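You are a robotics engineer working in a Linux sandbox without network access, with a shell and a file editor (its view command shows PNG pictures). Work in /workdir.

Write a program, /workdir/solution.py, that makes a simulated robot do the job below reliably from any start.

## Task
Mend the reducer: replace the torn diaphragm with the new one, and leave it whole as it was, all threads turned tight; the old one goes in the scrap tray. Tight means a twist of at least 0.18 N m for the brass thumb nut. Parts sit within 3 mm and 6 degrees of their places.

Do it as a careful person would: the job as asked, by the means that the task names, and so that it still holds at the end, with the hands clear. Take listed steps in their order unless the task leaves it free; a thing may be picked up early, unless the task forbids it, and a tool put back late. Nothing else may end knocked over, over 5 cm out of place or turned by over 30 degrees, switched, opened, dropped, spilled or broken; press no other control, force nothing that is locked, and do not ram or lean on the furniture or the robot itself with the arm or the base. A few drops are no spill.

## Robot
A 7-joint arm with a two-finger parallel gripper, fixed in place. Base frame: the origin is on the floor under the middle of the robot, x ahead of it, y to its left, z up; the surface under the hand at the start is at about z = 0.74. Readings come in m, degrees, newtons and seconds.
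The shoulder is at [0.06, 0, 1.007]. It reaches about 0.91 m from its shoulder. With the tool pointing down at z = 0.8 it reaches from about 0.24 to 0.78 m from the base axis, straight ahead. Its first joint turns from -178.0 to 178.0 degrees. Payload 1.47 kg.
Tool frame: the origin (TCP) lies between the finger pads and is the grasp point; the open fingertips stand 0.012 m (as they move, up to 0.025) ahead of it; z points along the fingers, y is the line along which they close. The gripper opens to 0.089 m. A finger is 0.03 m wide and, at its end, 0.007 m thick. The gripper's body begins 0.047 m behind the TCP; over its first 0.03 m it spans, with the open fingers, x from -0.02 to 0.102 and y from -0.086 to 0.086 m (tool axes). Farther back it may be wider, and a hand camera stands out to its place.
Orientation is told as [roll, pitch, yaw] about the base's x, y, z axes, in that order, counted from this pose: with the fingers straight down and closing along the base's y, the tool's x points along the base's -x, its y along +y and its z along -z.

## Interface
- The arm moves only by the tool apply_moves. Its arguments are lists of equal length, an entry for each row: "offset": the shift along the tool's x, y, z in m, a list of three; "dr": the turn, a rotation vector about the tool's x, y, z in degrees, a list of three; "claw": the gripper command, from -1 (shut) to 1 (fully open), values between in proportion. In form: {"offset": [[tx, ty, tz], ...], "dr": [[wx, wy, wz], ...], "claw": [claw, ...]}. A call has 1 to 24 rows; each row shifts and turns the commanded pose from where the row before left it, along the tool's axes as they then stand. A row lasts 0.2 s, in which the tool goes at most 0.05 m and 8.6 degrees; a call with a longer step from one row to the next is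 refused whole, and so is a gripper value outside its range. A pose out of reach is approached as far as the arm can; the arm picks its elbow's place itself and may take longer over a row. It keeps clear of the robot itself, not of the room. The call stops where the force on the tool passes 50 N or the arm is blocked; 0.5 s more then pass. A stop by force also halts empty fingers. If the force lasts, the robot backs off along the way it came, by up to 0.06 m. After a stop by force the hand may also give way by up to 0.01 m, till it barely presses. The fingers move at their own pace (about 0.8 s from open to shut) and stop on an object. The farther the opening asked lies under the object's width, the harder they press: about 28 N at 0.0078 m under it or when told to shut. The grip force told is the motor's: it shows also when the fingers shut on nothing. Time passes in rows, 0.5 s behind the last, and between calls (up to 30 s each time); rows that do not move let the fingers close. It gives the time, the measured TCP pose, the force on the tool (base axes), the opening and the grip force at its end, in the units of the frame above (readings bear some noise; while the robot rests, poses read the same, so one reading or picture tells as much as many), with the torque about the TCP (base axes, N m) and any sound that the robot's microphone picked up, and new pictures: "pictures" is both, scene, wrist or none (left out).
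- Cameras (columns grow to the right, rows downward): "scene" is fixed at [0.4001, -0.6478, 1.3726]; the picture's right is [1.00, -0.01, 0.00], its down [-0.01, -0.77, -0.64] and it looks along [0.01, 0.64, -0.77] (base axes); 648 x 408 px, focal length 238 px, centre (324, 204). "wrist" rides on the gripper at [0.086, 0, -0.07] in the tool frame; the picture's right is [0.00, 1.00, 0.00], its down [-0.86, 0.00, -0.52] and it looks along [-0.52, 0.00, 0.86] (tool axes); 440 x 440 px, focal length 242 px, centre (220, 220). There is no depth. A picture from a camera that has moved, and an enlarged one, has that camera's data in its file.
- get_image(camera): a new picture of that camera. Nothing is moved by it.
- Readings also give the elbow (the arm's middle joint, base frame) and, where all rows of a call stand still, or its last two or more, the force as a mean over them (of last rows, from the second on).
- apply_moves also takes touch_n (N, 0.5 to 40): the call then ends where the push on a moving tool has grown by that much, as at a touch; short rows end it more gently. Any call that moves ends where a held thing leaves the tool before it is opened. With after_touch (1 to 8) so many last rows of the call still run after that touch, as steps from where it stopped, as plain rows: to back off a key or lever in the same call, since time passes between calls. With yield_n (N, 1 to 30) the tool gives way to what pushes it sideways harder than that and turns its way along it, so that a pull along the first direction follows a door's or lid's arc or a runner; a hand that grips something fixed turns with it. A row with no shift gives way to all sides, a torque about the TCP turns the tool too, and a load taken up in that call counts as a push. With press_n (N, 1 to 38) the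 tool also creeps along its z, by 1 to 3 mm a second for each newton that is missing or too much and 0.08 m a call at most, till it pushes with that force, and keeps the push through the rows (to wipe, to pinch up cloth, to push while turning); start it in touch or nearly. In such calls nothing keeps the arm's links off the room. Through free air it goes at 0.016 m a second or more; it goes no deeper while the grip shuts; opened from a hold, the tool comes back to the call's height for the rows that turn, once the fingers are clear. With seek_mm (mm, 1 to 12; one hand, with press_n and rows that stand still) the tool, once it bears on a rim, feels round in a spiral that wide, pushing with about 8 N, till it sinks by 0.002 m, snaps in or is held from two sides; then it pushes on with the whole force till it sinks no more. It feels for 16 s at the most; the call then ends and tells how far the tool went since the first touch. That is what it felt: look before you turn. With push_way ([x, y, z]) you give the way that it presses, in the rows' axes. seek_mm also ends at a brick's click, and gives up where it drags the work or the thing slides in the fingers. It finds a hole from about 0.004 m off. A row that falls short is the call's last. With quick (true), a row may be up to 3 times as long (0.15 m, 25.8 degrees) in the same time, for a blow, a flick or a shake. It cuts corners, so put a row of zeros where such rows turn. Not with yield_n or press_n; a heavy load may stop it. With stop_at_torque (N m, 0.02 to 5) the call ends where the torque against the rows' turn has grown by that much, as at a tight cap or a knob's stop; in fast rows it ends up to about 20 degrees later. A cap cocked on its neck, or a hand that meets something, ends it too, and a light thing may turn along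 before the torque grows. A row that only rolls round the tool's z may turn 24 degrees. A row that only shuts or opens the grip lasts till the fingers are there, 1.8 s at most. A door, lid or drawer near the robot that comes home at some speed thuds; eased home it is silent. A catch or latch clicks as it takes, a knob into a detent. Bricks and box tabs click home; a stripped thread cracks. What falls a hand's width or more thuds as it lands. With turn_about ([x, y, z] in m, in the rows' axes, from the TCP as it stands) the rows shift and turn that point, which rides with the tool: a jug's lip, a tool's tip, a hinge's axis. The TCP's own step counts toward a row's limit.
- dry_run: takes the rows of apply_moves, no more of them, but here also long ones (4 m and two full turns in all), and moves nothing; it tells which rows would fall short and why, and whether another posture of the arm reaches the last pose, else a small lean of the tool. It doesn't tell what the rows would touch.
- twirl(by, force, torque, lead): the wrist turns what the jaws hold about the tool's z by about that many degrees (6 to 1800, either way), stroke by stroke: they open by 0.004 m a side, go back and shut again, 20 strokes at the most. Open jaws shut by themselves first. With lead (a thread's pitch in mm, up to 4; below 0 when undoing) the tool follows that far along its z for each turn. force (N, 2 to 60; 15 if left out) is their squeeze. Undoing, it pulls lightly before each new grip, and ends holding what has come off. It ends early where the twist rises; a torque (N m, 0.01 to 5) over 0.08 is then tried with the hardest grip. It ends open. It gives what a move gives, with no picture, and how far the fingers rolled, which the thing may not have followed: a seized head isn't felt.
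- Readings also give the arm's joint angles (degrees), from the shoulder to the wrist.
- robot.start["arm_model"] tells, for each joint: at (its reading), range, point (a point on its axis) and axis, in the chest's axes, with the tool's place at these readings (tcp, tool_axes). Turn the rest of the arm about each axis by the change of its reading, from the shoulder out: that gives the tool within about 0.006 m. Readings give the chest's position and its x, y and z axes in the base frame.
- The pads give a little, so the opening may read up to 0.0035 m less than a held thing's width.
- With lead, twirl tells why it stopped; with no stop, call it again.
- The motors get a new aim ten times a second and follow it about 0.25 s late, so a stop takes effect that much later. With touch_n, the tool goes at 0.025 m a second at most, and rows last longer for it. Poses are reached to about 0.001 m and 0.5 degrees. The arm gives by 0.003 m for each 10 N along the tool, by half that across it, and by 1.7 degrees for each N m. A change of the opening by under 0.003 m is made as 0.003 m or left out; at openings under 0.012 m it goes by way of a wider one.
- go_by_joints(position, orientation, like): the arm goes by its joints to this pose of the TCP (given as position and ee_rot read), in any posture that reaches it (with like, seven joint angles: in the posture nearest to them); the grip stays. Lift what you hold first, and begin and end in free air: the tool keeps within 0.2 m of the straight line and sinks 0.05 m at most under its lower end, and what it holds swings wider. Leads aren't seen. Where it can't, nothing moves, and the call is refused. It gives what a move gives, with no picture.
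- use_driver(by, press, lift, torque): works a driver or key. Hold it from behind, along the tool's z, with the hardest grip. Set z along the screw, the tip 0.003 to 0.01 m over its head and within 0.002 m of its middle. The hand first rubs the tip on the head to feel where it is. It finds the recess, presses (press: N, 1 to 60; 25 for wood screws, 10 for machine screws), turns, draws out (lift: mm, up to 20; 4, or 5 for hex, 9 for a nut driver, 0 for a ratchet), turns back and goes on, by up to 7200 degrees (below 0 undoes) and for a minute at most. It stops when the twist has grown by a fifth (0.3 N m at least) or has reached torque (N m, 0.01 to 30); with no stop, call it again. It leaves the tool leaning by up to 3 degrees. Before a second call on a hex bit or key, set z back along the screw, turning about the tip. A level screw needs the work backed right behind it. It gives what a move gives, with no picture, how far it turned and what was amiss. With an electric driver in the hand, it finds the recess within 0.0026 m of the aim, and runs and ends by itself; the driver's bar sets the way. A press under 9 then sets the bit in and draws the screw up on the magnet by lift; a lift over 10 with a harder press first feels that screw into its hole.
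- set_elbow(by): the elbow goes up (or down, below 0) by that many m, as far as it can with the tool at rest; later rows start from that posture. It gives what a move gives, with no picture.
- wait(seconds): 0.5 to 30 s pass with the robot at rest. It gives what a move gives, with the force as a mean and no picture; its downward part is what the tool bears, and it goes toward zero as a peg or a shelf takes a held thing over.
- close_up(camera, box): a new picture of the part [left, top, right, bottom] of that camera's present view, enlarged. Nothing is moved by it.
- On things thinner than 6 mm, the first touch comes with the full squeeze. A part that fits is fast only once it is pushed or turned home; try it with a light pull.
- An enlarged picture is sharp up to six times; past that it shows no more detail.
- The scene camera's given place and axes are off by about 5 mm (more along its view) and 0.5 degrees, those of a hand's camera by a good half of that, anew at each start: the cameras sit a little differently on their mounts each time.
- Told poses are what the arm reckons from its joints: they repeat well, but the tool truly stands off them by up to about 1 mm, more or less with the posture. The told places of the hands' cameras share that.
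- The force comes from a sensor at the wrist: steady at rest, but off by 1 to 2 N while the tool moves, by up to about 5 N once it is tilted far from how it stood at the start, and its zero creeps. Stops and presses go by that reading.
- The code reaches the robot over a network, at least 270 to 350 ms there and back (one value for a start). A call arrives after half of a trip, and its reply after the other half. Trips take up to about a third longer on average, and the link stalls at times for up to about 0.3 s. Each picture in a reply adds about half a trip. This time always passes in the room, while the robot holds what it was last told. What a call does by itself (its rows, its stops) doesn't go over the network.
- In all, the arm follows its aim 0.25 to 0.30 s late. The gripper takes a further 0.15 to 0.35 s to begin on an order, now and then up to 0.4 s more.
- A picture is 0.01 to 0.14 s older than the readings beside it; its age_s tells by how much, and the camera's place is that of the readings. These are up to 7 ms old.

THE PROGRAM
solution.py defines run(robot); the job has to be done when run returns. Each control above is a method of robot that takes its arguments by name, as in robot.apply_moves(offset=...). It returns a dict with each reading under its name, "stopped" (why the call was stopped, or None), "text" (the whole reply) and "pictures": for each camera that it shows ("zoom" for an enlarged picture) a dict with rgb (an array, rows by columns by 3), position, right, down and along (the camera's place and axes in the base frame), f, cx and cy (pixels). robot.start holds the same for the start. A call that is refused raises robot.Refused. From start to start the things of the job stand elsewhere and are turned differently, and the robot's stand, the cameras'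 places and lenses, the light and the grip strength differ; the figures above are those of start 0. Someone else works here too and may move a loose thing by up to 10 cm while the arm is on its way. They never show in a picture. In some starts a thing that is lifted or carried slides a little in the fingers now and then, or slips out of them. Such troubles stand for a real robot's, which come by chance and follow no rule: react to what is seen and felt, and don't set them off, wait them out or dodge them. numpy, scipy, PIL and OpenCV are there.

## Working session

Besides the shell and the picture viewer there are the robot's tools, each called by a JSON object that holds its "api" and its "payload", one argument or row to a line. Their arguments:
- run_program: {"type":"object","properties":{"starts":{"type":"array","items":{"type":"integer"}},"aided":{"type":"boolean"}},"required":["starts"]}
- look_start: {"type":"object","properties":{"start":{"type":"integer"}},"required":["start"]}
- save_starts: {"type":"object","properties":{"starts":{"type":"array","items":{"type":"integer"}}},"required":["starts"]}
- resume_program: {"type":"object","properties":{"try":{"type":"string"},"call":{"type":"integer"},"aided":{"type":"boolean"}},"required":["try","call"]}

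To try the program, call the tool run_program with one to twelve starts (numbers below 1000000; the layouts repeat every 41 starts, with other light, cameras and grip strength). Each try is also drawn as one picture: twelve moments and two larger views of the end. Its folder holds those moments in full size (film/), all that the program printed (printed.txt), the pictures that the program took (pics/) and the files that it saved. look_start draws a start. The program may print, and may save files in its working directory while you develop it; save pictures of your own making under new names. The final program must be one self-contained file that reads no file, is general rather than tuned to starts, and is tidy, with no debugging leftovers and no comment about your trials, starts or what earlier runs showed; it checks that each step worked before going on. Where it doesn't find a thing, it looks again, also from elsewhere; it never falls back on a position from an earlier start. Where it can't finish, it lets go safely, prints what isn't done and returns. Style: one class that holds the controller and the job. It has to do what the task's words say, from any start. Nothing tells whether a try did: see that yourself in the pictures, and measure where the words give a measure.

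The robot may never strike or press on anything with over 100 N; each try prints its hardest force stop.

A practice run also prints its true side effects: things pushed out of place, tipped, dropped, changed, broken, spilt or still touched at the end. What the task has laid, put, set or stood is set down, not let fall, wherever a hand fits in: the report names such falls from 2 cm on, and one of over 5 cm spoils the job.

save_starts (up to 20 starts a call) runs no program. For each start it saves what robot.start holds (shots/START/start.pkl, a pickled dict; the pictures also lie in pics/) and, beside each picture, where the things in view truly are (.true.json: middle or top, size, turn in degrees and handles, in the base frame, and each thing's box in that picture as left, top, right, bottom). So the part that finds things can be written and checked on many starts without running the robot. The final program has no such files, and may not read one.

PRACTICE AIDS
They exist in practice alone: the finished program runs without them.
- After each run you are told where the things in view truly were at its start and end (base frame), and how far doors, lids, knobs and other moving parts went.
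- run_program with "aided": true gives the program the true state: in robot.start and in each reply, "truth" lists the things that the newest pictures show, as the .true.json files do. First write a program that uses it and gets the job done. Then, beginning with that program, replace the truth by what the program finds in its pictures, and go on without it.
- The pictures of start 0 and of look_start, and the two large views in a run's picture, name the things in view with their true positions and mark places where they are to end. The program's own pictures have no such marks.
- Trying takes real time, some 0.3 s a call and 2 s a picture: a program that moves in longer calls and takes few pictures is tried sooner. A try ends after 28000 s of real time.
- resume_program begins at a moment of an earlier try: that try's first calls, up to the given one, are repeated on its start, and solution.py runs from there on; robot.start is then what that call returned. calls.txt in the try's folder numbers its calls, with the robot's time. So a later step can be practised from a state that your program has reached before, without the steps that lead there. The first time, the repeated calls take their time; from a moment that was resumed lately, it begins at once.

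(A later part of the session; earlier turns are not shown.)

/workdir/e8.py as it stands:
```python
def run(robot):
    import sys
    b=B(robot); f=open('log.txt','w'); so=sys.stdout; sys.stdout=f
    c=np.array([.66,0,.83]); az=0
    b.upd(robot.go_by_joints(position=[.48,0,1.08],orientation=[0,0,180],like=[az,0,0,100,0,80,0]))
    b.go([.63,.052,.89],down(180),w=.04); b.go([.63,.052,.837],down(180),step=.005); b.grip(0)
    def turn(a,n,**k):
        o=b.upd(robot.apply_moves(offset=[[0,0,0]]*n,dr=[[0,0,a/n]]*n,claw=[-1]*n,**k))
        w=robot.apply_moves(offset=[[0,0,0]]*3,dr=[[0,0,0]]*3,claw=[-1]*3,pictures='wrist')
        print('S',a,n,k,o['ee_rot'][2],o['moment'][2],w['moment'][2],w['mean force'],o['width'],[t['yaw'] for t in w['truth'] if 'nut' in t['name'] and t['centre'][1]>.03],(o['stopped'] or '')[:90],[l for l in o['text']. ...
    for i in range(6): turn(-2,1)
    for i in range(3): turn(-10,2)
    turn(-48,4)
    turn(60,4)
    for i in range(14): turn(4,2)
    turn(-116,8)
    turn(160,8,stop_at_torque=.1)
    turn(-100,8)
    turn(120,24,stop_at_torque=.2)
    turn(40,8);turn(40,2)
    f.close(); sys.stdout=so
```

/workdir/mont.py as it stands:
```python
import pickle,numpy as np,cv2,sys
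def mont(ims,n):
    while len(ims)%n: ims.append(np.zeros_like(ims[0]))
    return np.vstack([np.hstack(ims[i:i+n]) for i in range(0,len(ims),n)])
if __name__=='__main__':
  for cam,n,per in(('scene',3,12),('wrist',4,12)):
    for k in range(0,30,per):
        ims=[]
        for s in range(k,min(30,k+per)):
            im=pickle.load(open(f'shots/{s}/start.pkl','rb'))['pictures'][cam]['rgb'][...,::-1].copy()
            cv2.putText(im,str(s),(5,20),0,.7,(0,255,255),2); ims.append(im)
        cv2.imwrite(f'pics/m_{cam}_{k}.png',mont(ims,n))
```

```bash
mkdir -p /workdir/src; cd /workdir; cat > src/a_head.py <<'E'
"""Replace the torn diaphragm of a gas reducer.

The reducer is a stack on three studs: diaphragm, spring seat, spring, cover and three thumb
nuts. The stack is taken apart onto the bench, the old diaphragm is laid in the scrap tray, and
the stack is built up again on the new one. Every part is located by fitting its outline to
pictures of the wrist camera: before it is gripped, in the hand, and after it is put in place.

Poses are 4 x 4 matrices in the base frame. A part's origin is the middle of its underside.
Lengths are in metres, angles in degrees.
"""
from types import SimpleNamespace as Record

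import cv2
import numpy as np
from scipy.optimize import least_squares
from scipy.spatial.transform import Rotation

UP = np.array([0.0, 0.0, 1.0])

# The gripper.
FULL_OPENING = 0.0887
TIP_AHEAD = 0.025
PAD_HALF_WIDTH = 0.015

# The reducer. Heights are counted from the bench.
STUD_CIRCLE = 0.06
STUDS = [(STUD_CIRCLE * np.cos(a), STUD_CIRCLE * np.sin(a)) for a in np.radians([0, 120, 240])]
FLANGE_HEIGHT = 0.058
STUD_HEIGHT = 0.072
COVER_HEIGHT = 0.060
NUT_HEIGHT = 0.065
REDUCER_HEIGHT = 0.115
PITCH = 0.001

# The parts. Solids are upright cylinders (x, y, radius, bottom, top), bores are the rims of holes
# (x, y, radius, height). The fingers squeeze a band of the given width round the height "band",
# their tips reaching down to "tips".
SHAPES = {
    "nut": Record(
        solids=[(0, 0, 0.0127, 0.012, 0.025), (0, 0, 0.0105, 0.0, 0.003)],
        bores=[(0, 0, 0.0033, 0.025)],
        radius=0.013, height=0.025, width=0.026, band=0.0185, tips=0.008, squeeze=0.026),
    "cover": Record(
        solids=[(0, 0, 0.046, 0.0, 0.005), (0, 0, 0.024, 0.005, 0.043)]
        + [(x, y, 0.0115, 0.0, 0.005) for x, y in STUDS],
        bores=[(x, y, 0.0036, 0.005) for x, y in STUDS],
        radius=0.072, height=0.055, width=0.048, band=0.03, tips=0.017, squeeze=0.048),
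    "spring": Record(
        solids=[(0, 0, 0.0138, 0.001, 0.029)],
        bores=[],
        radius=0.014, height=0.03, width=0.028, band=0.018, tips=0.007, squeeze=0.005),
    "seat": Record(
        solids=[(0, 0, 0.0185, 0.0, 0.009), (0, 0, 0.0105, 0.009, 0.015)],
        bores=[(0, 0, 0.0076, 0.015)],
        radius=0.0185, height=0.015, width=0.037, band=0.005, tips=0.0018, squeeze=0.007),
    "diaphragm": Record(
        solids=[(0, 0, 0.046, 0.0, 0.002), (0, 0, 0.019, 0.002, 0.003), (0, 0, 0.007, 0.003, 0.0215)]
        + [(x, y, 0.0115, 0.0, 0.002) for x, y in STUDS],
        bores=[(x, y, 0.0036, 0.001) for x, y in STUDS],
        radius=0.072, height=0.022, width=0.014, band=0.013, tips=0.0045, squeeze=0.014),
}


class Trouble(Exception):
    """A step of the job could not be done."""


class ReducerJob:
    """The controller and the job."""

E
cat > src/c_geom.py <<'E'
    # ---------------------------------------------------------------- geometry

    @staticmethod
    def pose(position=(0, 0, 0), turn=(0, 0, 0)):
        """The pose with this position and rotation vector."""
        result = np.eye(4)
        result[:3, :3] = Rotation.from_rotvec(turn, degrees=True).as_matrix()
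        result[:3, 3] = position
        return result

    @staticmethod
    def apply(pose, points):
        return np.asarray(points) @ pose[:3, :3].T + pose[:3, 3]

    @staticmethod
    def bearing(vector):
        return float(np.degrees(np.arctan2(vector[1], vector[0])))

    @staticmethod
    def wrap(angle, period=360.0):
        return (angle + period / 2) % period - period / 2

    @staticmethod
    def tilt(pose):
        return float(np.degrees(np.arccos(np.clip(pose[2, 2], -1, 1))))

    @staticmethod
    def gap(a, b):
        """The level distance between two points."""
        return float(np.hypot(a[0] - b[0], a[1] - b[1]))

    @staticmethod
    def circle(count):
        angles = np.linspace(0, 2 * np.pi, count, endpoint=False)
        return np.column_stack([np.cos(angles), np.sin(angles), np.zeros(count)])

    def raised(self, pose, height):
        return self.pose(UP * height) @ pose

E
cat > src/e_vision.py <<'E'
    # ---------------------------------------------------------------- pictures

    def make_view(self, picture, on_hand=True):
        """A picture with its camera, corrected for the camera's true seat and colour cast."""
        axes = np.array([picture["right"], picture["down"], picture["along"]], float)
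        view = Record(
            rgb=cv2.GaussianBlur(np.asarray(picture["rgb"], np.float32), (0, 0), 0.9),
            told=(np.array(picture["position"], float), axes), f=picture["f"],
            centre=np.array([picture["cx"], picture["cy"]]),
            tool=self.tool.copy() if on_hand else None, opening=self.opening)
        self.seat_camera(view, self.mount if on_hand else np.zeros(6))
        if on_hand:
            view.rgb *= self.white_balance
        return view

    @staticmethod
    def seat_camera(view, mount):
        eye, axes = view.told
        view.eye = eye + axes.T @ mount[:3]
        view.axes = Rotation.from_rotvec(mount[3:]).as_matrix() @ axes

    def look(self, point=None, radius=0.0):
        """A wrist picture: the whole view, or enlarged to this radius round a point."""
        if point is not None:
            camera = self.tool @ self.camera_in_tool
            lens = Record(told=(camera[:3, 3], camera[:3, :3].T), f=self.lens.f, centre=self.lens.centre)
            self.seat_camera(lens, self.mount)
            size = self.lens.size
            half = max(size / 12, radius * lens.f / max(0.03, (point - lens.eye) @ lens.axes[2]))
            if half < 0.45 * size:
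                half = int(half)
                x, y = (int(c) for c in np.clip(self.project(lens, point), half, size - half))
                reply = self.robot.close_up(camera="wrist", box=[x - half, y - half, x + half, y + half])
                return self.make_view(reply["pictures"]["zoom"])
        return self.make_view(self.robot.get_image(camera="wrist")["pictures"]["wrist"])

    @staticmethod
    def project(view, points):
        seen = (np.asarray(points) - view.eye) @ view.axes.T
        return view.centre + view.f * seen[..., :2] / np.maximum(seen[..., 2:], 1e-3)

    @staticmethod
    def sample(image, pixels):
        """Image values at a two-dimensional array of pixel positions."""
        pixels = np.asarray(pixels, np.float32)
        return cv2.remap(image, pixels[..., 0], pixels[..., 1], cv2.INTER_LINEAR,
                         borderMode=cv2.BORDER_REPLICATE)

    def in_sight(self, view, points):
        """Which points are inside the picture and not hidden by the gripper."""
        pixels = self.project(view, points)
        seen = np.all((pixels > 2) & (pixels < np.array(view.rgb.shape[1::-1]) - 3), axis=-1)
        if view.tool is None:
            return seen
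        to_tool = np.linalg.inv(view.tool)
        eye = self.apply(to_tool, view.eye)
        rays = self.apply(to_tool, points) - eye + 1e-9
        inner = view.opening / 2 + 0.0004
        tip = np.interp(view.opening, [0.03, 0.045, 0.06, FULL_OPENING], [0.025, 0.024, 0.0215, 0.0125])
        boxes = [((-0.05, -0.2, -0.2), (0.042, 0.2, -0.058))]
        for side in (-1, 1):
            boxes += [((-0.016, side * inner, tip - 0.06), (0.016, side * (inner + 0.008), tip + 0.001)),
                      ((-0.016, side * inner, tip - 0.06), (0.016, side * (inner + 0.014), tip - 0.015)),
                      ((-0.016, side * inner, tip - 0.075), (0.016, side * (inner + 0.024), tip - 0.042)),
                      ((-0.02, side * inner, -0.1), (0.02, side * 0.09, tip - 0.064))]
        for corner, opposite in boxes:
            a, b = (np.array(corner) - eye) / rays, (np.array(opposite) - eye) / rays
            enter, leave = np.minimum(a, b).max(axis=-1), np.maximum(a, b).min(axis=-1)
            seen &= ~((enter < leave) & (enter < 1) & (leave > 0))
        return seen

    @staticmethod
    def tint(rgb, colour, bench=1.0):
        """How well each pixel has this colour, from 0 to 1; bench is the bench's brightness."""
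        r, g, b = np.moveaxis(rgb + 6, -1, 0)
        warm, yellow = (r - g) / (r + g), (g - b) / (g + b)
        light = rgb.mean(axis=-1) / bench

        def ramp(value, low, high):
            return np.clip((value - low) / (high - low), 0, 1)

        grey = ramp(np.hypot(warm, yellow), 0.2, 0.12)
        return {
            "brass": lambda: ramp(yellow, 0.1, 0.24) * ramp(warm, -0.02, 0.02) * ramp(warm - yellow, 0.05, -0.05),
            "red": lambda: ramp(warm, 0.2, 0.36) * ramp(yellow, 0.3, 0.2),
            "brown": lambda: ramp(warm, 0.06, 0.12) * ramp(warm, 0.36, 0.3) * ramp(yellow, 0.2, 0.12),
            "blue": lambda: ramp((b - r) / (b + r), 0.12, 0.24),
            "white": lambda: grey * ramp(light, 1.2, 1.4),
            "black": lambda: grey * ramp(light, 0.85, 0.7),
        }[colour]().astype(np.float32)

    def plan_view(self, view, centre, half, cell):
        """The picture laid out on the level plane through centre: points, colours, what is seen."""
        steps = np.arange(-round(half / cell), round(half / cell) + 1) * cell
        x, y = np.meshgrid(steps, steps)
        points = np.stack([x, y, np.zeros_like(x)], axis=-1) + centre
        return points, self.sample(view.rgb, self.project(view, points)), self.in_sight(view, points)

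    @staticmethod
    def ring_mean(values, seen, inner, outer):
        """The mean of the seen values in a ring (radii in cells) round each cell."""
        steps = np.arange(-int(outer), int(outer) + 1)
        distance = np.hypot(*np.meshgrid(steps, steps))
        ring = ((distance >= inner) & (distance <= outer)).astype(np.float32)
        total, count = (cv2.filter2D(np.float32(layer), -1, ring, borderType=cv2.BORDER_CONSTANT)
                        for layer in (values * seen, seen))
        return total / np.maximum(count, 0.6 * ring.sum())

    @staticmethod
    def peaks(score, points, least, spacing, count):
        """The best places of a score map, kept apart by spacing, as (score, point)."""
        score, found = score.copy(), []
        while len(found) < count and score.max() > least:
            best = np.unravel_index(score.argmax(), score.shape)
            found.append((float(score[best]), points[best]))
            score[np.linalg.norm(points - points[best], axis=-1) < spacing] = -np.inf
        return found

    # ---------------------------------------------------------------- outline fitting

    def outline(self, shape, pose, view, silhouette=False):
        """The visible edge points of a shape and their tangents, in the shape's own frame."""
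        eye = self.apply(np.linalg.inv(pose), view.eye)
        points, tangents = [], []

        def add_rim(x, y, radius, height, facing):
            outward = self.circle(int(np.clip(radius * 5000, 32, 110)))
            rim = (x, y, height) + radius * outward
            keep = facing * np.sum((eye - rim) * outward, axis=1) >= 0
            if radius > 0.03 or x or y:
                for stud in np.array(STUDS) / STUD_CIRCLE:
                    along, across = rim[:, :2] @ stud, rim[:, :2] @ (-stud[1], stud[0])
                    keep &= ~((along > 0.04) & (along < 0.055) & (abs(across) < 0.0105))
            points.append(rim[keep])
            tangents.append(np.cross(UP, outward[keep]))

        for x, y, radius, bottom, top in shape.solids:
            for height, end_seen in ((top, eye[2] > top), (bottom, eye[2] < bottom)):
                only_outer = silhouette or top - bottom < 0.0025
                add_rim(x, y, radius, height, (-1 if only_outer else 0) if end_seen else 1)
            distance = np.hypot(eye[0] - x, eye[1] - y)
            if top - bottom > 0.008 and distance > 1.2 * radius:
                heights = np.arange(bottom + 0.001, top, 0.0015)
                for side in (-1, 1):
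                    angle = np.arctan2(eye[1] - y, eye[0] - x) + side * np.arccos(radius / distance)
                    foot = (x + radius * np.cos(angle), y + radius * np.sin(angle), 0)
                    points.append(foot + np.outer(heights, UP))
                    tangents.append(np.tile(UP, (len(heights), 1)))
        for x, y, radius, height in shape.bores:
            add_rim(x, y, radius, height if eye[2] > height else 0.0, 0)
        points, tangents = np.concatenate(points), np.concatenate(tangents)
        keep = self.in_sight(view, self.apply(pose, points)) & ~self.hidden(shape, points, eye)
        return points[keep], tangents[keep]

    @staticmethod
    def hidden(shape, points, eye, margin=-0.0003):
        """Which points the shape's solids, grown by margin, hide from the eye (shape's frame)."""
        rays = eye - points + 1e-9
        covered = np.zeros(points.shape[:-1], bool)
        for x, y, radius, bottom, top in shape.solids:
            a = (bottom - margin - points[..., 2]) / rays[..., 2]
            b = (top + margin - points[..., 2]) / rays[..., 2]
            enter, leave = np.maximum(np.minimum(a, b), 0), np.maximum(a, b)
            offset, level = points[..., :2] - (x, y), rays[..., :2]
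            nearest = np.clip(-np.sum(offset * level, axis=-1) / np.sum(level ** 2, axis=-1), enter, leave)
            miss = np.linalg.norm(offset + nearest[..., None] * level, axis=-1)
            covered |= (leave > enter) & (miss < radius + margin)
        return covered

    def edge_image(self, view, part):
        """The image in which a part's edges are sought. A spring counts as one solid patch."""
        if part.kind != "spring":
            return np.sqrt(view.rgb + 4) * 22
        scale = view.f / np.linalg.norm(part.pose[:3, 3] - view.eye)
        size = 2 * int(0.003 * scale) + 1
        patch = cv2.morphologyEx(self.tint(view.rgb, part.colour), cv2.MORPH_CLOSE,
                                 cv2.getStructuringElement(cv2.MORPH_ELLIPSE, (size, size)))
        return np.dstack([cv2.GaussianBlur(patch, (0, 0), 1.2) * 80] * 3)

    def edge_pixels(self, view, pose, points, tangents):
        """Where edge points fall in the picture, and the edges' normals there."""
        pixels = self.project(view, self.apply(pose, points))
        along = self.project(view, self.apply(pose, points + 1e-4 * tangents)) - pixels
        along /= np.linalg.norm(along, axis=1, keepdims=True) + 1e-12
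        return pixels, along[:, ::-1] * (1, -1)

    def match(self, view, image, part, guesses, reach, level):
        """Slide each guessed outline over the picture; the best matches as (score, pose).

        A match keeps its height if level is set, and otherwise its distance from the camera.
        """
        scale = view.f / ((guesses[0][:3, 3] - view.eye) @ view.axes[2])
        stride = max(1.0, 0.0005 * scale)
        smooth = cv2.GaussianBlur(image, (0, 0), 0.7 * stride)
        dx, dy = (cv2.Sobel(smooth, cv2.CV_32F, *order) / 8 for order in ((1, 0), (0, 1)))
        xx, yy, xy = (dx * dx).sum(axis=2), (dy * dy).sum(axis=2), (dx * dy).sum(axis=2)
        field = np.dstack([xx - yy, 2 * xy]) / (xx + yy + np.float32(30 / stride))[..., None]
        steps = np.arange(-round(reach * scale / stride), round(reach * scale / stride) + 1) * stride
        shifts = np.stack(np.meshgrid(steps, steps), axis=-1).reshape(-1, 2)
        found = []
        for guess in guesses:
            points, tangents = self.outline(part.shape, guess, view, part.kind == "spring")
            if len(points) < 25:
                continue
            pixels, normals = self.edge_pixels(view, guess, points[::2], tangents[::2])
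            doubled = np.column_stack([normals[:, 0] ** 2 - normals[:, 1] ** 2, 2 * normals.prod(axis=1)])
            values = self.sample(field, np.float32(shifts)[:, None] + np.float32(pixels))
            scores = values.reshape(len(shifts), -1) @ np.float32(doubled).ravel() / len(pixels)
            middle = self.apply(guess, points.mean(axis=0))
            pixel = self.project(view, middle) + shifts[scores.argmax()]
            ray = view.axes.T @ np.append((pixel - view.centre) / view.f, 1)
            kept = UP if level else view.axes[2]
            moved = view.eye + ray * ((middle - view.eye) @ kept) / (ray @ kept)
            found.append((float(scores.max()), self.pose(moved - middle) @ guess))
        return sorted(found, key=lambda entry: -entry[0])

    def nearest_edges(self, image, pixels, normals, span):
        """For each point, the distance along its normal to the best edge, and that edge's weight."""
        steps = np.arange(-np.ceil(span) - 1, np.ceil(span) + 1.1, 0.5)
        across = normals[:, ::-1] * (1, -1)
        profile = sum(self.sample(image, (pixels + side * across)[:, None] + steps[:, None] * normals[:, None])
                      for side in (-1.5, 0, 1.5)) / 3
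        slope = np.linalg.norm(profile[:, 2:] - profile[:, :-2], axis=2)
        left, middle, right = slope[:, :-2], slope[:, 1:-1], slope[:, 2:]
        merit = np.sqrt(middle) * (middle >= left) * (middle > right) * np.exp(-(steps[2:-2] / span) ** 2)
        best = (np.arange(len(pixels)), merit.argmax(axis=1))
        bend = np.minimum(left[best] - 2 * middle[best] + right[best], -1e-6)
        distance = steps[2:-2][best[1]] + np.clip(0.25 * (left[best] - right[best]) / bend, -0.5, 0.5)
        return distance, np.clip((middle[best] - 1.5) / 4, 0, 1) * (merit[best] > 0)

    def refine(self, view, image, part, start, frame, slack):
        """Fit a part's pose to the edges near start; returns it with the share of edges found.

        slack tells how far the pose may shift along and turn about the axes of frame.
        """
        scale = view.f / ((start[:3, 3] - view.eye) @ view.axes[2])
        pivot = self.apply(start, UP * part.shape.band)
        slack, change = np.array(slack, float), np.zeros(6)

        def moved(by):
            by = by * slack
            return self.pose(pivot + frame @ by[:3], frame @ by[3:]) @ self.pose(-pivot) @ start

        share = 0.0
        for span in (0.0016, 0.0012, 0.0009, 0.0006, 0.0005, 0.0005):
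            span = max(1.5, span * scale)
            points, tangents = self.outline(part.shape, moved(change), view, part.kind == "spring")
            if len(points) < 25:
                return start, 0.0
            pixels, normals = self.edge_pixels(view, moved(change), points, tangents)
            distance, weight = self.nearest_edges(image, pixels, normals, span)
            slopes = np.column_stack([
                np.sum((self.project(view, self.apply(moved(change + 0.01 * unit), points)) - pixels) * normals,
                       axis=1) / 0.01 for unit in np.eye(6)])
            step = np.zeros(6)
            for _ in range(4):
                trust = weight / (1 + ((distance - slopes @ step) / (0.4 * span)) ** 2) / (0.0008 * scale) ** 2
                step = np.linalg.solve((slopes.T * trust) @ slopes + np.eye(6), (slopes.T * trust) @ distance - change)
            change += step
            share = float(np.mean(weight * (abs(distance - slopes @ step) < max(0.8, 0.0004 * scale))))
        return moved(change), share

    def fit(self, view, part, guesses, reach, slack, frame=None):
        """The pose near one of the guesses that suits the picture best, and its share of edges."""
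        image = self.edge_image(view, part)
        starts = self.match(view, image, part, guesses, reach, level=frame is None)[:3]
        fits = [self.refine(view, image, part, start, np.eye(3) if frame is None else frame, slack)
                for _, start in starts]
        return max(fits, key=lambda entry: entry[1], default=(guesses[0], 0.0))

E
cat > off.py <<'E'
import numpy as np,cv2,pickle,json,glob
src=''.join(open(f).read() for f in sorted(glob.glob('/workdir/src/[a-y]_*.py')))
exec(src)
def blank():
    J=ReducerJob.__new__(ReducerJob); J.mount=np.zeros(6); J.white_balance=np.ones(3,np.float32); J.opening=.0887; J.tool=np.eye(4); return J
def load(J,f,opening=.0887):
    d=pickle.load(open(f,'rb')); T=np.eye(4); T[:3,:3]=d['R']; T[:3,3]=d['p']; J.tool=T; J.opening=d.get('w',opening)
    return J.make_view(d['pic']),d.get('truth')
def mk(kind,colour='brass',pose=None): return Record(kind=kind,shape=SHAPES[kind],colour=colour,pose=pose,name=kind)
def draw(J,v,part,pose,sc=2,txt=''):
    im=cv2.resize(np.clip(v.rgb,0,255).astype(np.uint8)[...,::-1].copy(),None,fx=sc,fy=sc,interpolation=cv2.INTER_CUBIC)
    p,t=J.outline(part.shape,pose,v,part.kind=='spring')
    for q in J.project(v,J.apply(pose,p)): cv2.circle(im,tuple(np.round(((q+.5)*sc-.5)*8).astype(int)),8,(0,255,0),-1,cv2.LINE_AA,3)
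    cv2.putText(im,txt,(4,16),0,.55,(0,255,255),1,cv2.LINE_AA)
    return im
from mont import mont
np.set_printoptions(precision=4,suppress=True,linewidth=150)
E
cat > t_cal.py <<'E'
from off import *
for s in (0,8,15,5,27,3):
    J=blank(); obs=[]
    for k in range(8):
        v,tr=load(J,f'runs/011_start{s}/cal{k}.pkl'); v.centre=v.centre-.5
        t=[t for t in tr if t['name']=='reducer cover'][0]; a=t['yaw']+90
        nuts=[t['centre'] for t in tr if 'thumb' in t['name']]
        if k==0: base=J.pose([*np.mean(nuts,0)[:2],.74],UP*a)
        for i,(x,y) in enumerate(STUDS):
            g=base@J.pose([x,y,NUT_HEIGHT]); part=mk('nut',pose=g)
            part.shape=Record(**{**vars(part.shape),'solids':[(0,0,.0127,.0249,.025)]})
            p,sh=J.fit(v,part,[g],.012,[.003,.003,.002,.01,.01,.01])
            obs.append((v,i,J.project(v,J.apply(p,UP*.025)),sh))
    def res(x):
        B=J.pose(x[6:9])@base@J.pose(turn=UP*x[9]); r=[]
        for v,i,px,sh in obs:
            J.seat_camera(v,x[:6]); X=J.apply(B,[*STUDS[i],.09])
            r+=list((J.project(v,X)-px)*((X-v.eye)@v.axes[2])/v.f/.0003)
        return np.r_[r,x[:3]/.004,x[3:6]/.006]
    o=least_squares(res,np.zeros(10),x_scale=[.001]*9+[.1])
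    print(s,'mount',o.x[:3]*1000,np.degrees(o.x[3:6]),'base',o.x[6:9]*1000,o.x[9],'rms',np.sqrt(np.mean(o.fun[:-6]**2))*.3,'share',min(o_[3] for o_ in obs))
    print((o.fun[:-6].reshape(-1,3,2).mean(1)*.3).round(2).tolist())
E
python3 t_cal.py
```

```text
0 mount [ 1.0043  0.9702 -4.2468] [ 0.1197  0.4042 -0.0716] base [ 0.1787 -0.4027  0.6251] 0.0015443560318019224 rms 0.34148730482858103 share 0.3968254029750824
[[0.21, -0.03], [0.13, 0.05], [-0.08, 0.17], [-0.11, 0.25], [-0.03, 0.05], [0.12, -0.26], [-0.37, -0.27], [0.13, 0.03]]
8 mount [ 0.109  -0.3258 -0.5645] [-0.2757 -0.0001  0.1581] base [-0.6633  0.2747 -0.8155] -0.12334126046016887 rms 0.19946626492432223 share 0.60317462682724
[[0.0, 0.14], [-0.48, -0.08], [-0.01, 0.13], [0.11, -0.18], [0.13, -0.16], [0.3, 0.12], [-0.03, 0.12], [-0.03, -0.08]]
15 mount [ 2.7003 -1.6228 -3.6528] [-0.3366  0.1883 -0.045 ] base [ 0.0943 -1.0457 -2.3308] -0.17036917948415414 rms 0.34075479159793765 share 0.4444444477558136
[[0.14, -0.12], [-0.3, 0.04], [0.25, 0.21], [-0.18, 0.02], [-0.0, -0.0], [0.2, -0.19], [-0.21, 0.0], [0.1, 0.03]]
5 mount [ 0.606  -2.3592 -3.7212] [-0.3528  0.0887 -0.1233] base [-0.0325 -0.574  -2.5786] -0.3101798289666402 rms 0.32573634677484226 share 0.4444444477558136
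[[0.01, 0.14], [-0.0, -0.06], [0.08, 0.37], [-0.13, -0.09], [0.0, -0.06], [0.02, -0.09], [-0.09, -0.0], [0.11, -0.22]]
27 mount [ 1.0911 -2.4823 -6.1428] [ 0.1682 -0.1929  0.0245] base [ 0.3788  0.0279 -0.0123] -0.049871434596408935 rms 0.40162675225611516 share 0.39381521940231323
[[0.09, 0.09], [0.13, 0.05], [-0.19, -0.04], [-0.17, -0.09], [0.12, 0.2], [-0.01, -0.02], [0.13, -0.24], [-0.09, 0.04]]
3 mount [-2.2681 -0.5505 -7.2379] [-0.6546  0.1253 -0.0959] base [-0.2979  0.0574 -1.5964] 0.03763901411758807 rms 0.5608042205707622 share 0.3603564500808716
[[-0.37, 0.06], [0.0, -0.01], [0.51, 0.27], [-0.15, -0.28], [-0.09, 0.1], [0.36, 0.09], [-0.04, 0.09], [-0.22, -0.32]]
```

```bash
cd /workdir; cat > t_cal.py <<'E'
from off import *
ims=[]
for s in (0,8,15,5,27,3):
    J=blank(); obs=[]
    for k in range(8):
        v,tr=load(J,f'runs/011_start{s}/cal{k}.pkl'); v.centre=v.centre-.5; v.f0=v.f
        t=[t for t in tr if t['name']=='reducer cover'][0]; a=t['yaw']+90
        nuts=[t['centre'] for t in tr if 'thumb' in t['name']]
        if k==0: base=J.pose([*np.mean(nuts,0)[:2],.74],UP*a)
        for i,(x,y) in enumerate(STUDS):
            g=base@J.pose([x,y,NUT_HEIGHT]); part=mk('nut',pose=g)
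            part.shape=Record(**{**vars(part.shape),'solids':[(0,0,.0127,.012,.025)]})
            p,sh=J.fit(v,part,[g],.012,[.003,.003,.002,.01,.01,.01])
            obs.append((v,i,J.project(v,J.apply(p,UP*.025)),sh))
            if k in(0,3) and i==1 and s in(0,3,27):
                im=draw(J,v,part,p,4); c=(obs[-1][2]*4).astype(int); ims.append(im[c[1]-180:c[1]+120,c[0]-150:c[0]+150])
    for fs,ks in((1e-6,1e-6),(.03,1e-6),(1e-6,.2),(.03,.2)):
      def res(x):
        B=J.pose(x[6:9])@base@J.pose(turn=UP*x[9]); r=[]
        for v,i,px,sh in obs:
            J.seat_camera(v,x[:6]); X=J.apply(B,[*STUDS[i],.09])
            q=(J.project(v,X)-v.centre)/v.f; q=q*(1+x[10]+x[11]*(q@q))*v.f+v.centre
            r+=list((q-px)*((X-v.eye)@v.axes[2])/v.f/.0003)
        return np.r_[r,x[:3]/.004,x[3:6]/.006,x[10]/fs,x[11]/ks]
      o=least_squares(res,np.zeros(12),x_scale=[.001]*9+[.1,fs,ks]); r=o.fun[:-8].reshape(-1,3,2)*.3
      print(s,'mount',(o.x[:3]*1000).round(1),np.degrees(o.x[3:6]).round(2),'base',(o.x[6:9]*1000).round(1),o.x[9:].round(3),'rms %.2f within %.2f'%(r.std(),(r-r.mean(1,keepdims=True)).std()),'share %.2f'%min(o_[3] for o_ in obs))
cv2.imwrite('pics/a.png',mont(ims,6))
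E
python3 t_cal.py
```

```text
0 mount [ 0.7  0.7 -4.5] [ 0.22  0.29 -0.17] base [ 0.2 -0.4  1.2] [-0.126 -0.     0.   ] rms 0.20 within 0.15 share 0.40
0 mount [ 0.7  0.6 -3. ] [ 0.24  0.29 -0.18] base [ 0.2 -0.4  1.3] [-0.129 -0.008 -0.   ] rms 0.20 within 0.15 share 0.40
0 mount [ 0.7  0.7 -4.7] [ 0.22  0.29 -0.17] base [ 0.2 -0.4  1.2] [-0.126 -0.     0.014] rms 0.20 within 0.15 share 0.40
0 mount [ 0.7  0.6 -2. ] [ 0.24  0.3  -0.18] base [ 0.2 -0.4  1.3] [-0.13  -0.01  -0.037] rms 0.20 within 0.15 share 0.40
8 mount [ 0.1 -0.4 -0.9] [-0.22 -0.01  0.19] base [-0.7  0.3 -0.4] [-0.115 -0.    -0.   ] rms 0.19 within 0.08 share 0.55
8 mount [ 0.1 -0.5  0.2] [-0.21 -0.01  0.18] base [-0.7  0.3 -0.4] [-0.124 -0.006 -0.   ] rms 0.18 within 0.08 share 0.55
8 mount [ 0.1 -0.5 -0.4] [-0.2  -0.01  0.18] base [-0.7  0.3 -0.4] [-0.122 -0.    -0.028] rms 0.19 within 0.08 share 0.55
8 mount [ 0.2 -0.5  1.1] [-0.18  0.    0.17] base [-0.7  0.3 -0.3] [-0.135 -0.007 -0.042] rms 0.18 within 0.08 share 0.55
15 mount [ 2.6 -2.6 -4.9] [ 0.05  0.18 -0.07] base [ 0.1 -0.9 -0.6] [-0.167 -0.    -0.   ] rms 0.17 within 0.12 share 0.40
15 mount [ 2.6 -2.6 -3.6] [ 0.06  0.18 -0.07] base [ 0.1 -0.9 -0.5] [-0.173 -0.007 -0.   ] rms 0.17 within 0.13 share 0.40
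15 mount [ 2.6 -2.6 -4.7] [ 0.06  0.18 -0.07] base [ 0.1 -0.9 -0.6] [-0.171 -0.    -0.012] rms 0.17 within 0.13 share 0.40
15 mount [ 2.6 -2.6 -3.2] [ 0.07  0.18 -0.08] base [ 0.1 -0.9 -0.5] [-0.18  -0.007 -0.021] rms 0.17 within 0.13 share 0.40
5 mount [ 0.9 -2.5 -5.9] [-0.05  0.16 -0.1 ] base [-0.  -0.5 -0.1] [-0.312 -0.    -0.   ] rms 0.21 within 0.17 share 0.38
5 mount [ 0.9 -2.5 -4.2] [-0.04  0.16 -0.11] base [-0.1 -0.5 -0. ] [-0.315 -0.009 -0.   ] rms 0.21 within 0.17 share 0.38
5 mount [ 0.9 -2.5 -5.7] [-0.05  0.16 -0.1 ] base [-0.  -0.5 -0.1] [-0.313 -0.    -0.013] rms 0.21 within 0.17 share 0.38
5 mount [ 0.9 -2.6 -3.1] [-0.03  0.16 -0.11] base [-0.1 -0.5  0. ] [-0.321 -0.01  -0.048] rms 0.21 within 0.17 share 0.38
27 mount [ 1.2 -3.  -6.5] [ 0.27 -0.2   0.12] base [ 0.5 -0.   0.3] [ 0.05 -0.   -0.  ] rms 0.20 within 0.15 share 0.40
27 mount [ 1.2 -3.  -4.6] [ 0.27 -0.2   0.11] base [ 0.5 -0.   0.4] [ 0.042 -0.01  -0.   ] rms 0.20 within 0.15 share 0.40
27 mount [ 1.3 -3.1 -4.8] [ 0.3  -0.18  0.08] base [ 0.5 -0.   0.3] [ 0.007 -0.    -0.11 ] rms 0.20 within 0.16 share 0.40
27 mount [ 1.3 -3.1 -1.1] [ 0.33 -0.19  0.05] base [ 0.5 -0.   0.5] [-0.025 -0.015 -0.157] rms 0.19 within 0.15 share 0.40
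3 mount [-1.9 -2.4 -8.2] [-0.03  0.19 -0.09] base [-0.4 -0.   0.4] [-0.079 -0.    -0.   ] rms 0.25 within 0.21 share 0.28
3 mount [-1.8 -2.4 -5.4] [-0.02  0.2  -0.1 ] base [-0.4 -0.   0.6] [-0.086 -0.014 -0.   ] rms 0.25 within 0.21 share 0.28
3 mount [-1.9 -2.4 -7.7] [-0.02  0.2  -0.08] base [-0.4 -0.   0.5] [-0.069 -0.    -0.034] rms 0.25 within 0.21 share 0.28
3 mount [-1.8 -2.5 -3.7] [ 0.01  0.21 -0.07] base [-0.4 -0.   0.7] [-0.062 -0.017 -0.083] rms 0.25 within 0.21 share 0.28
```

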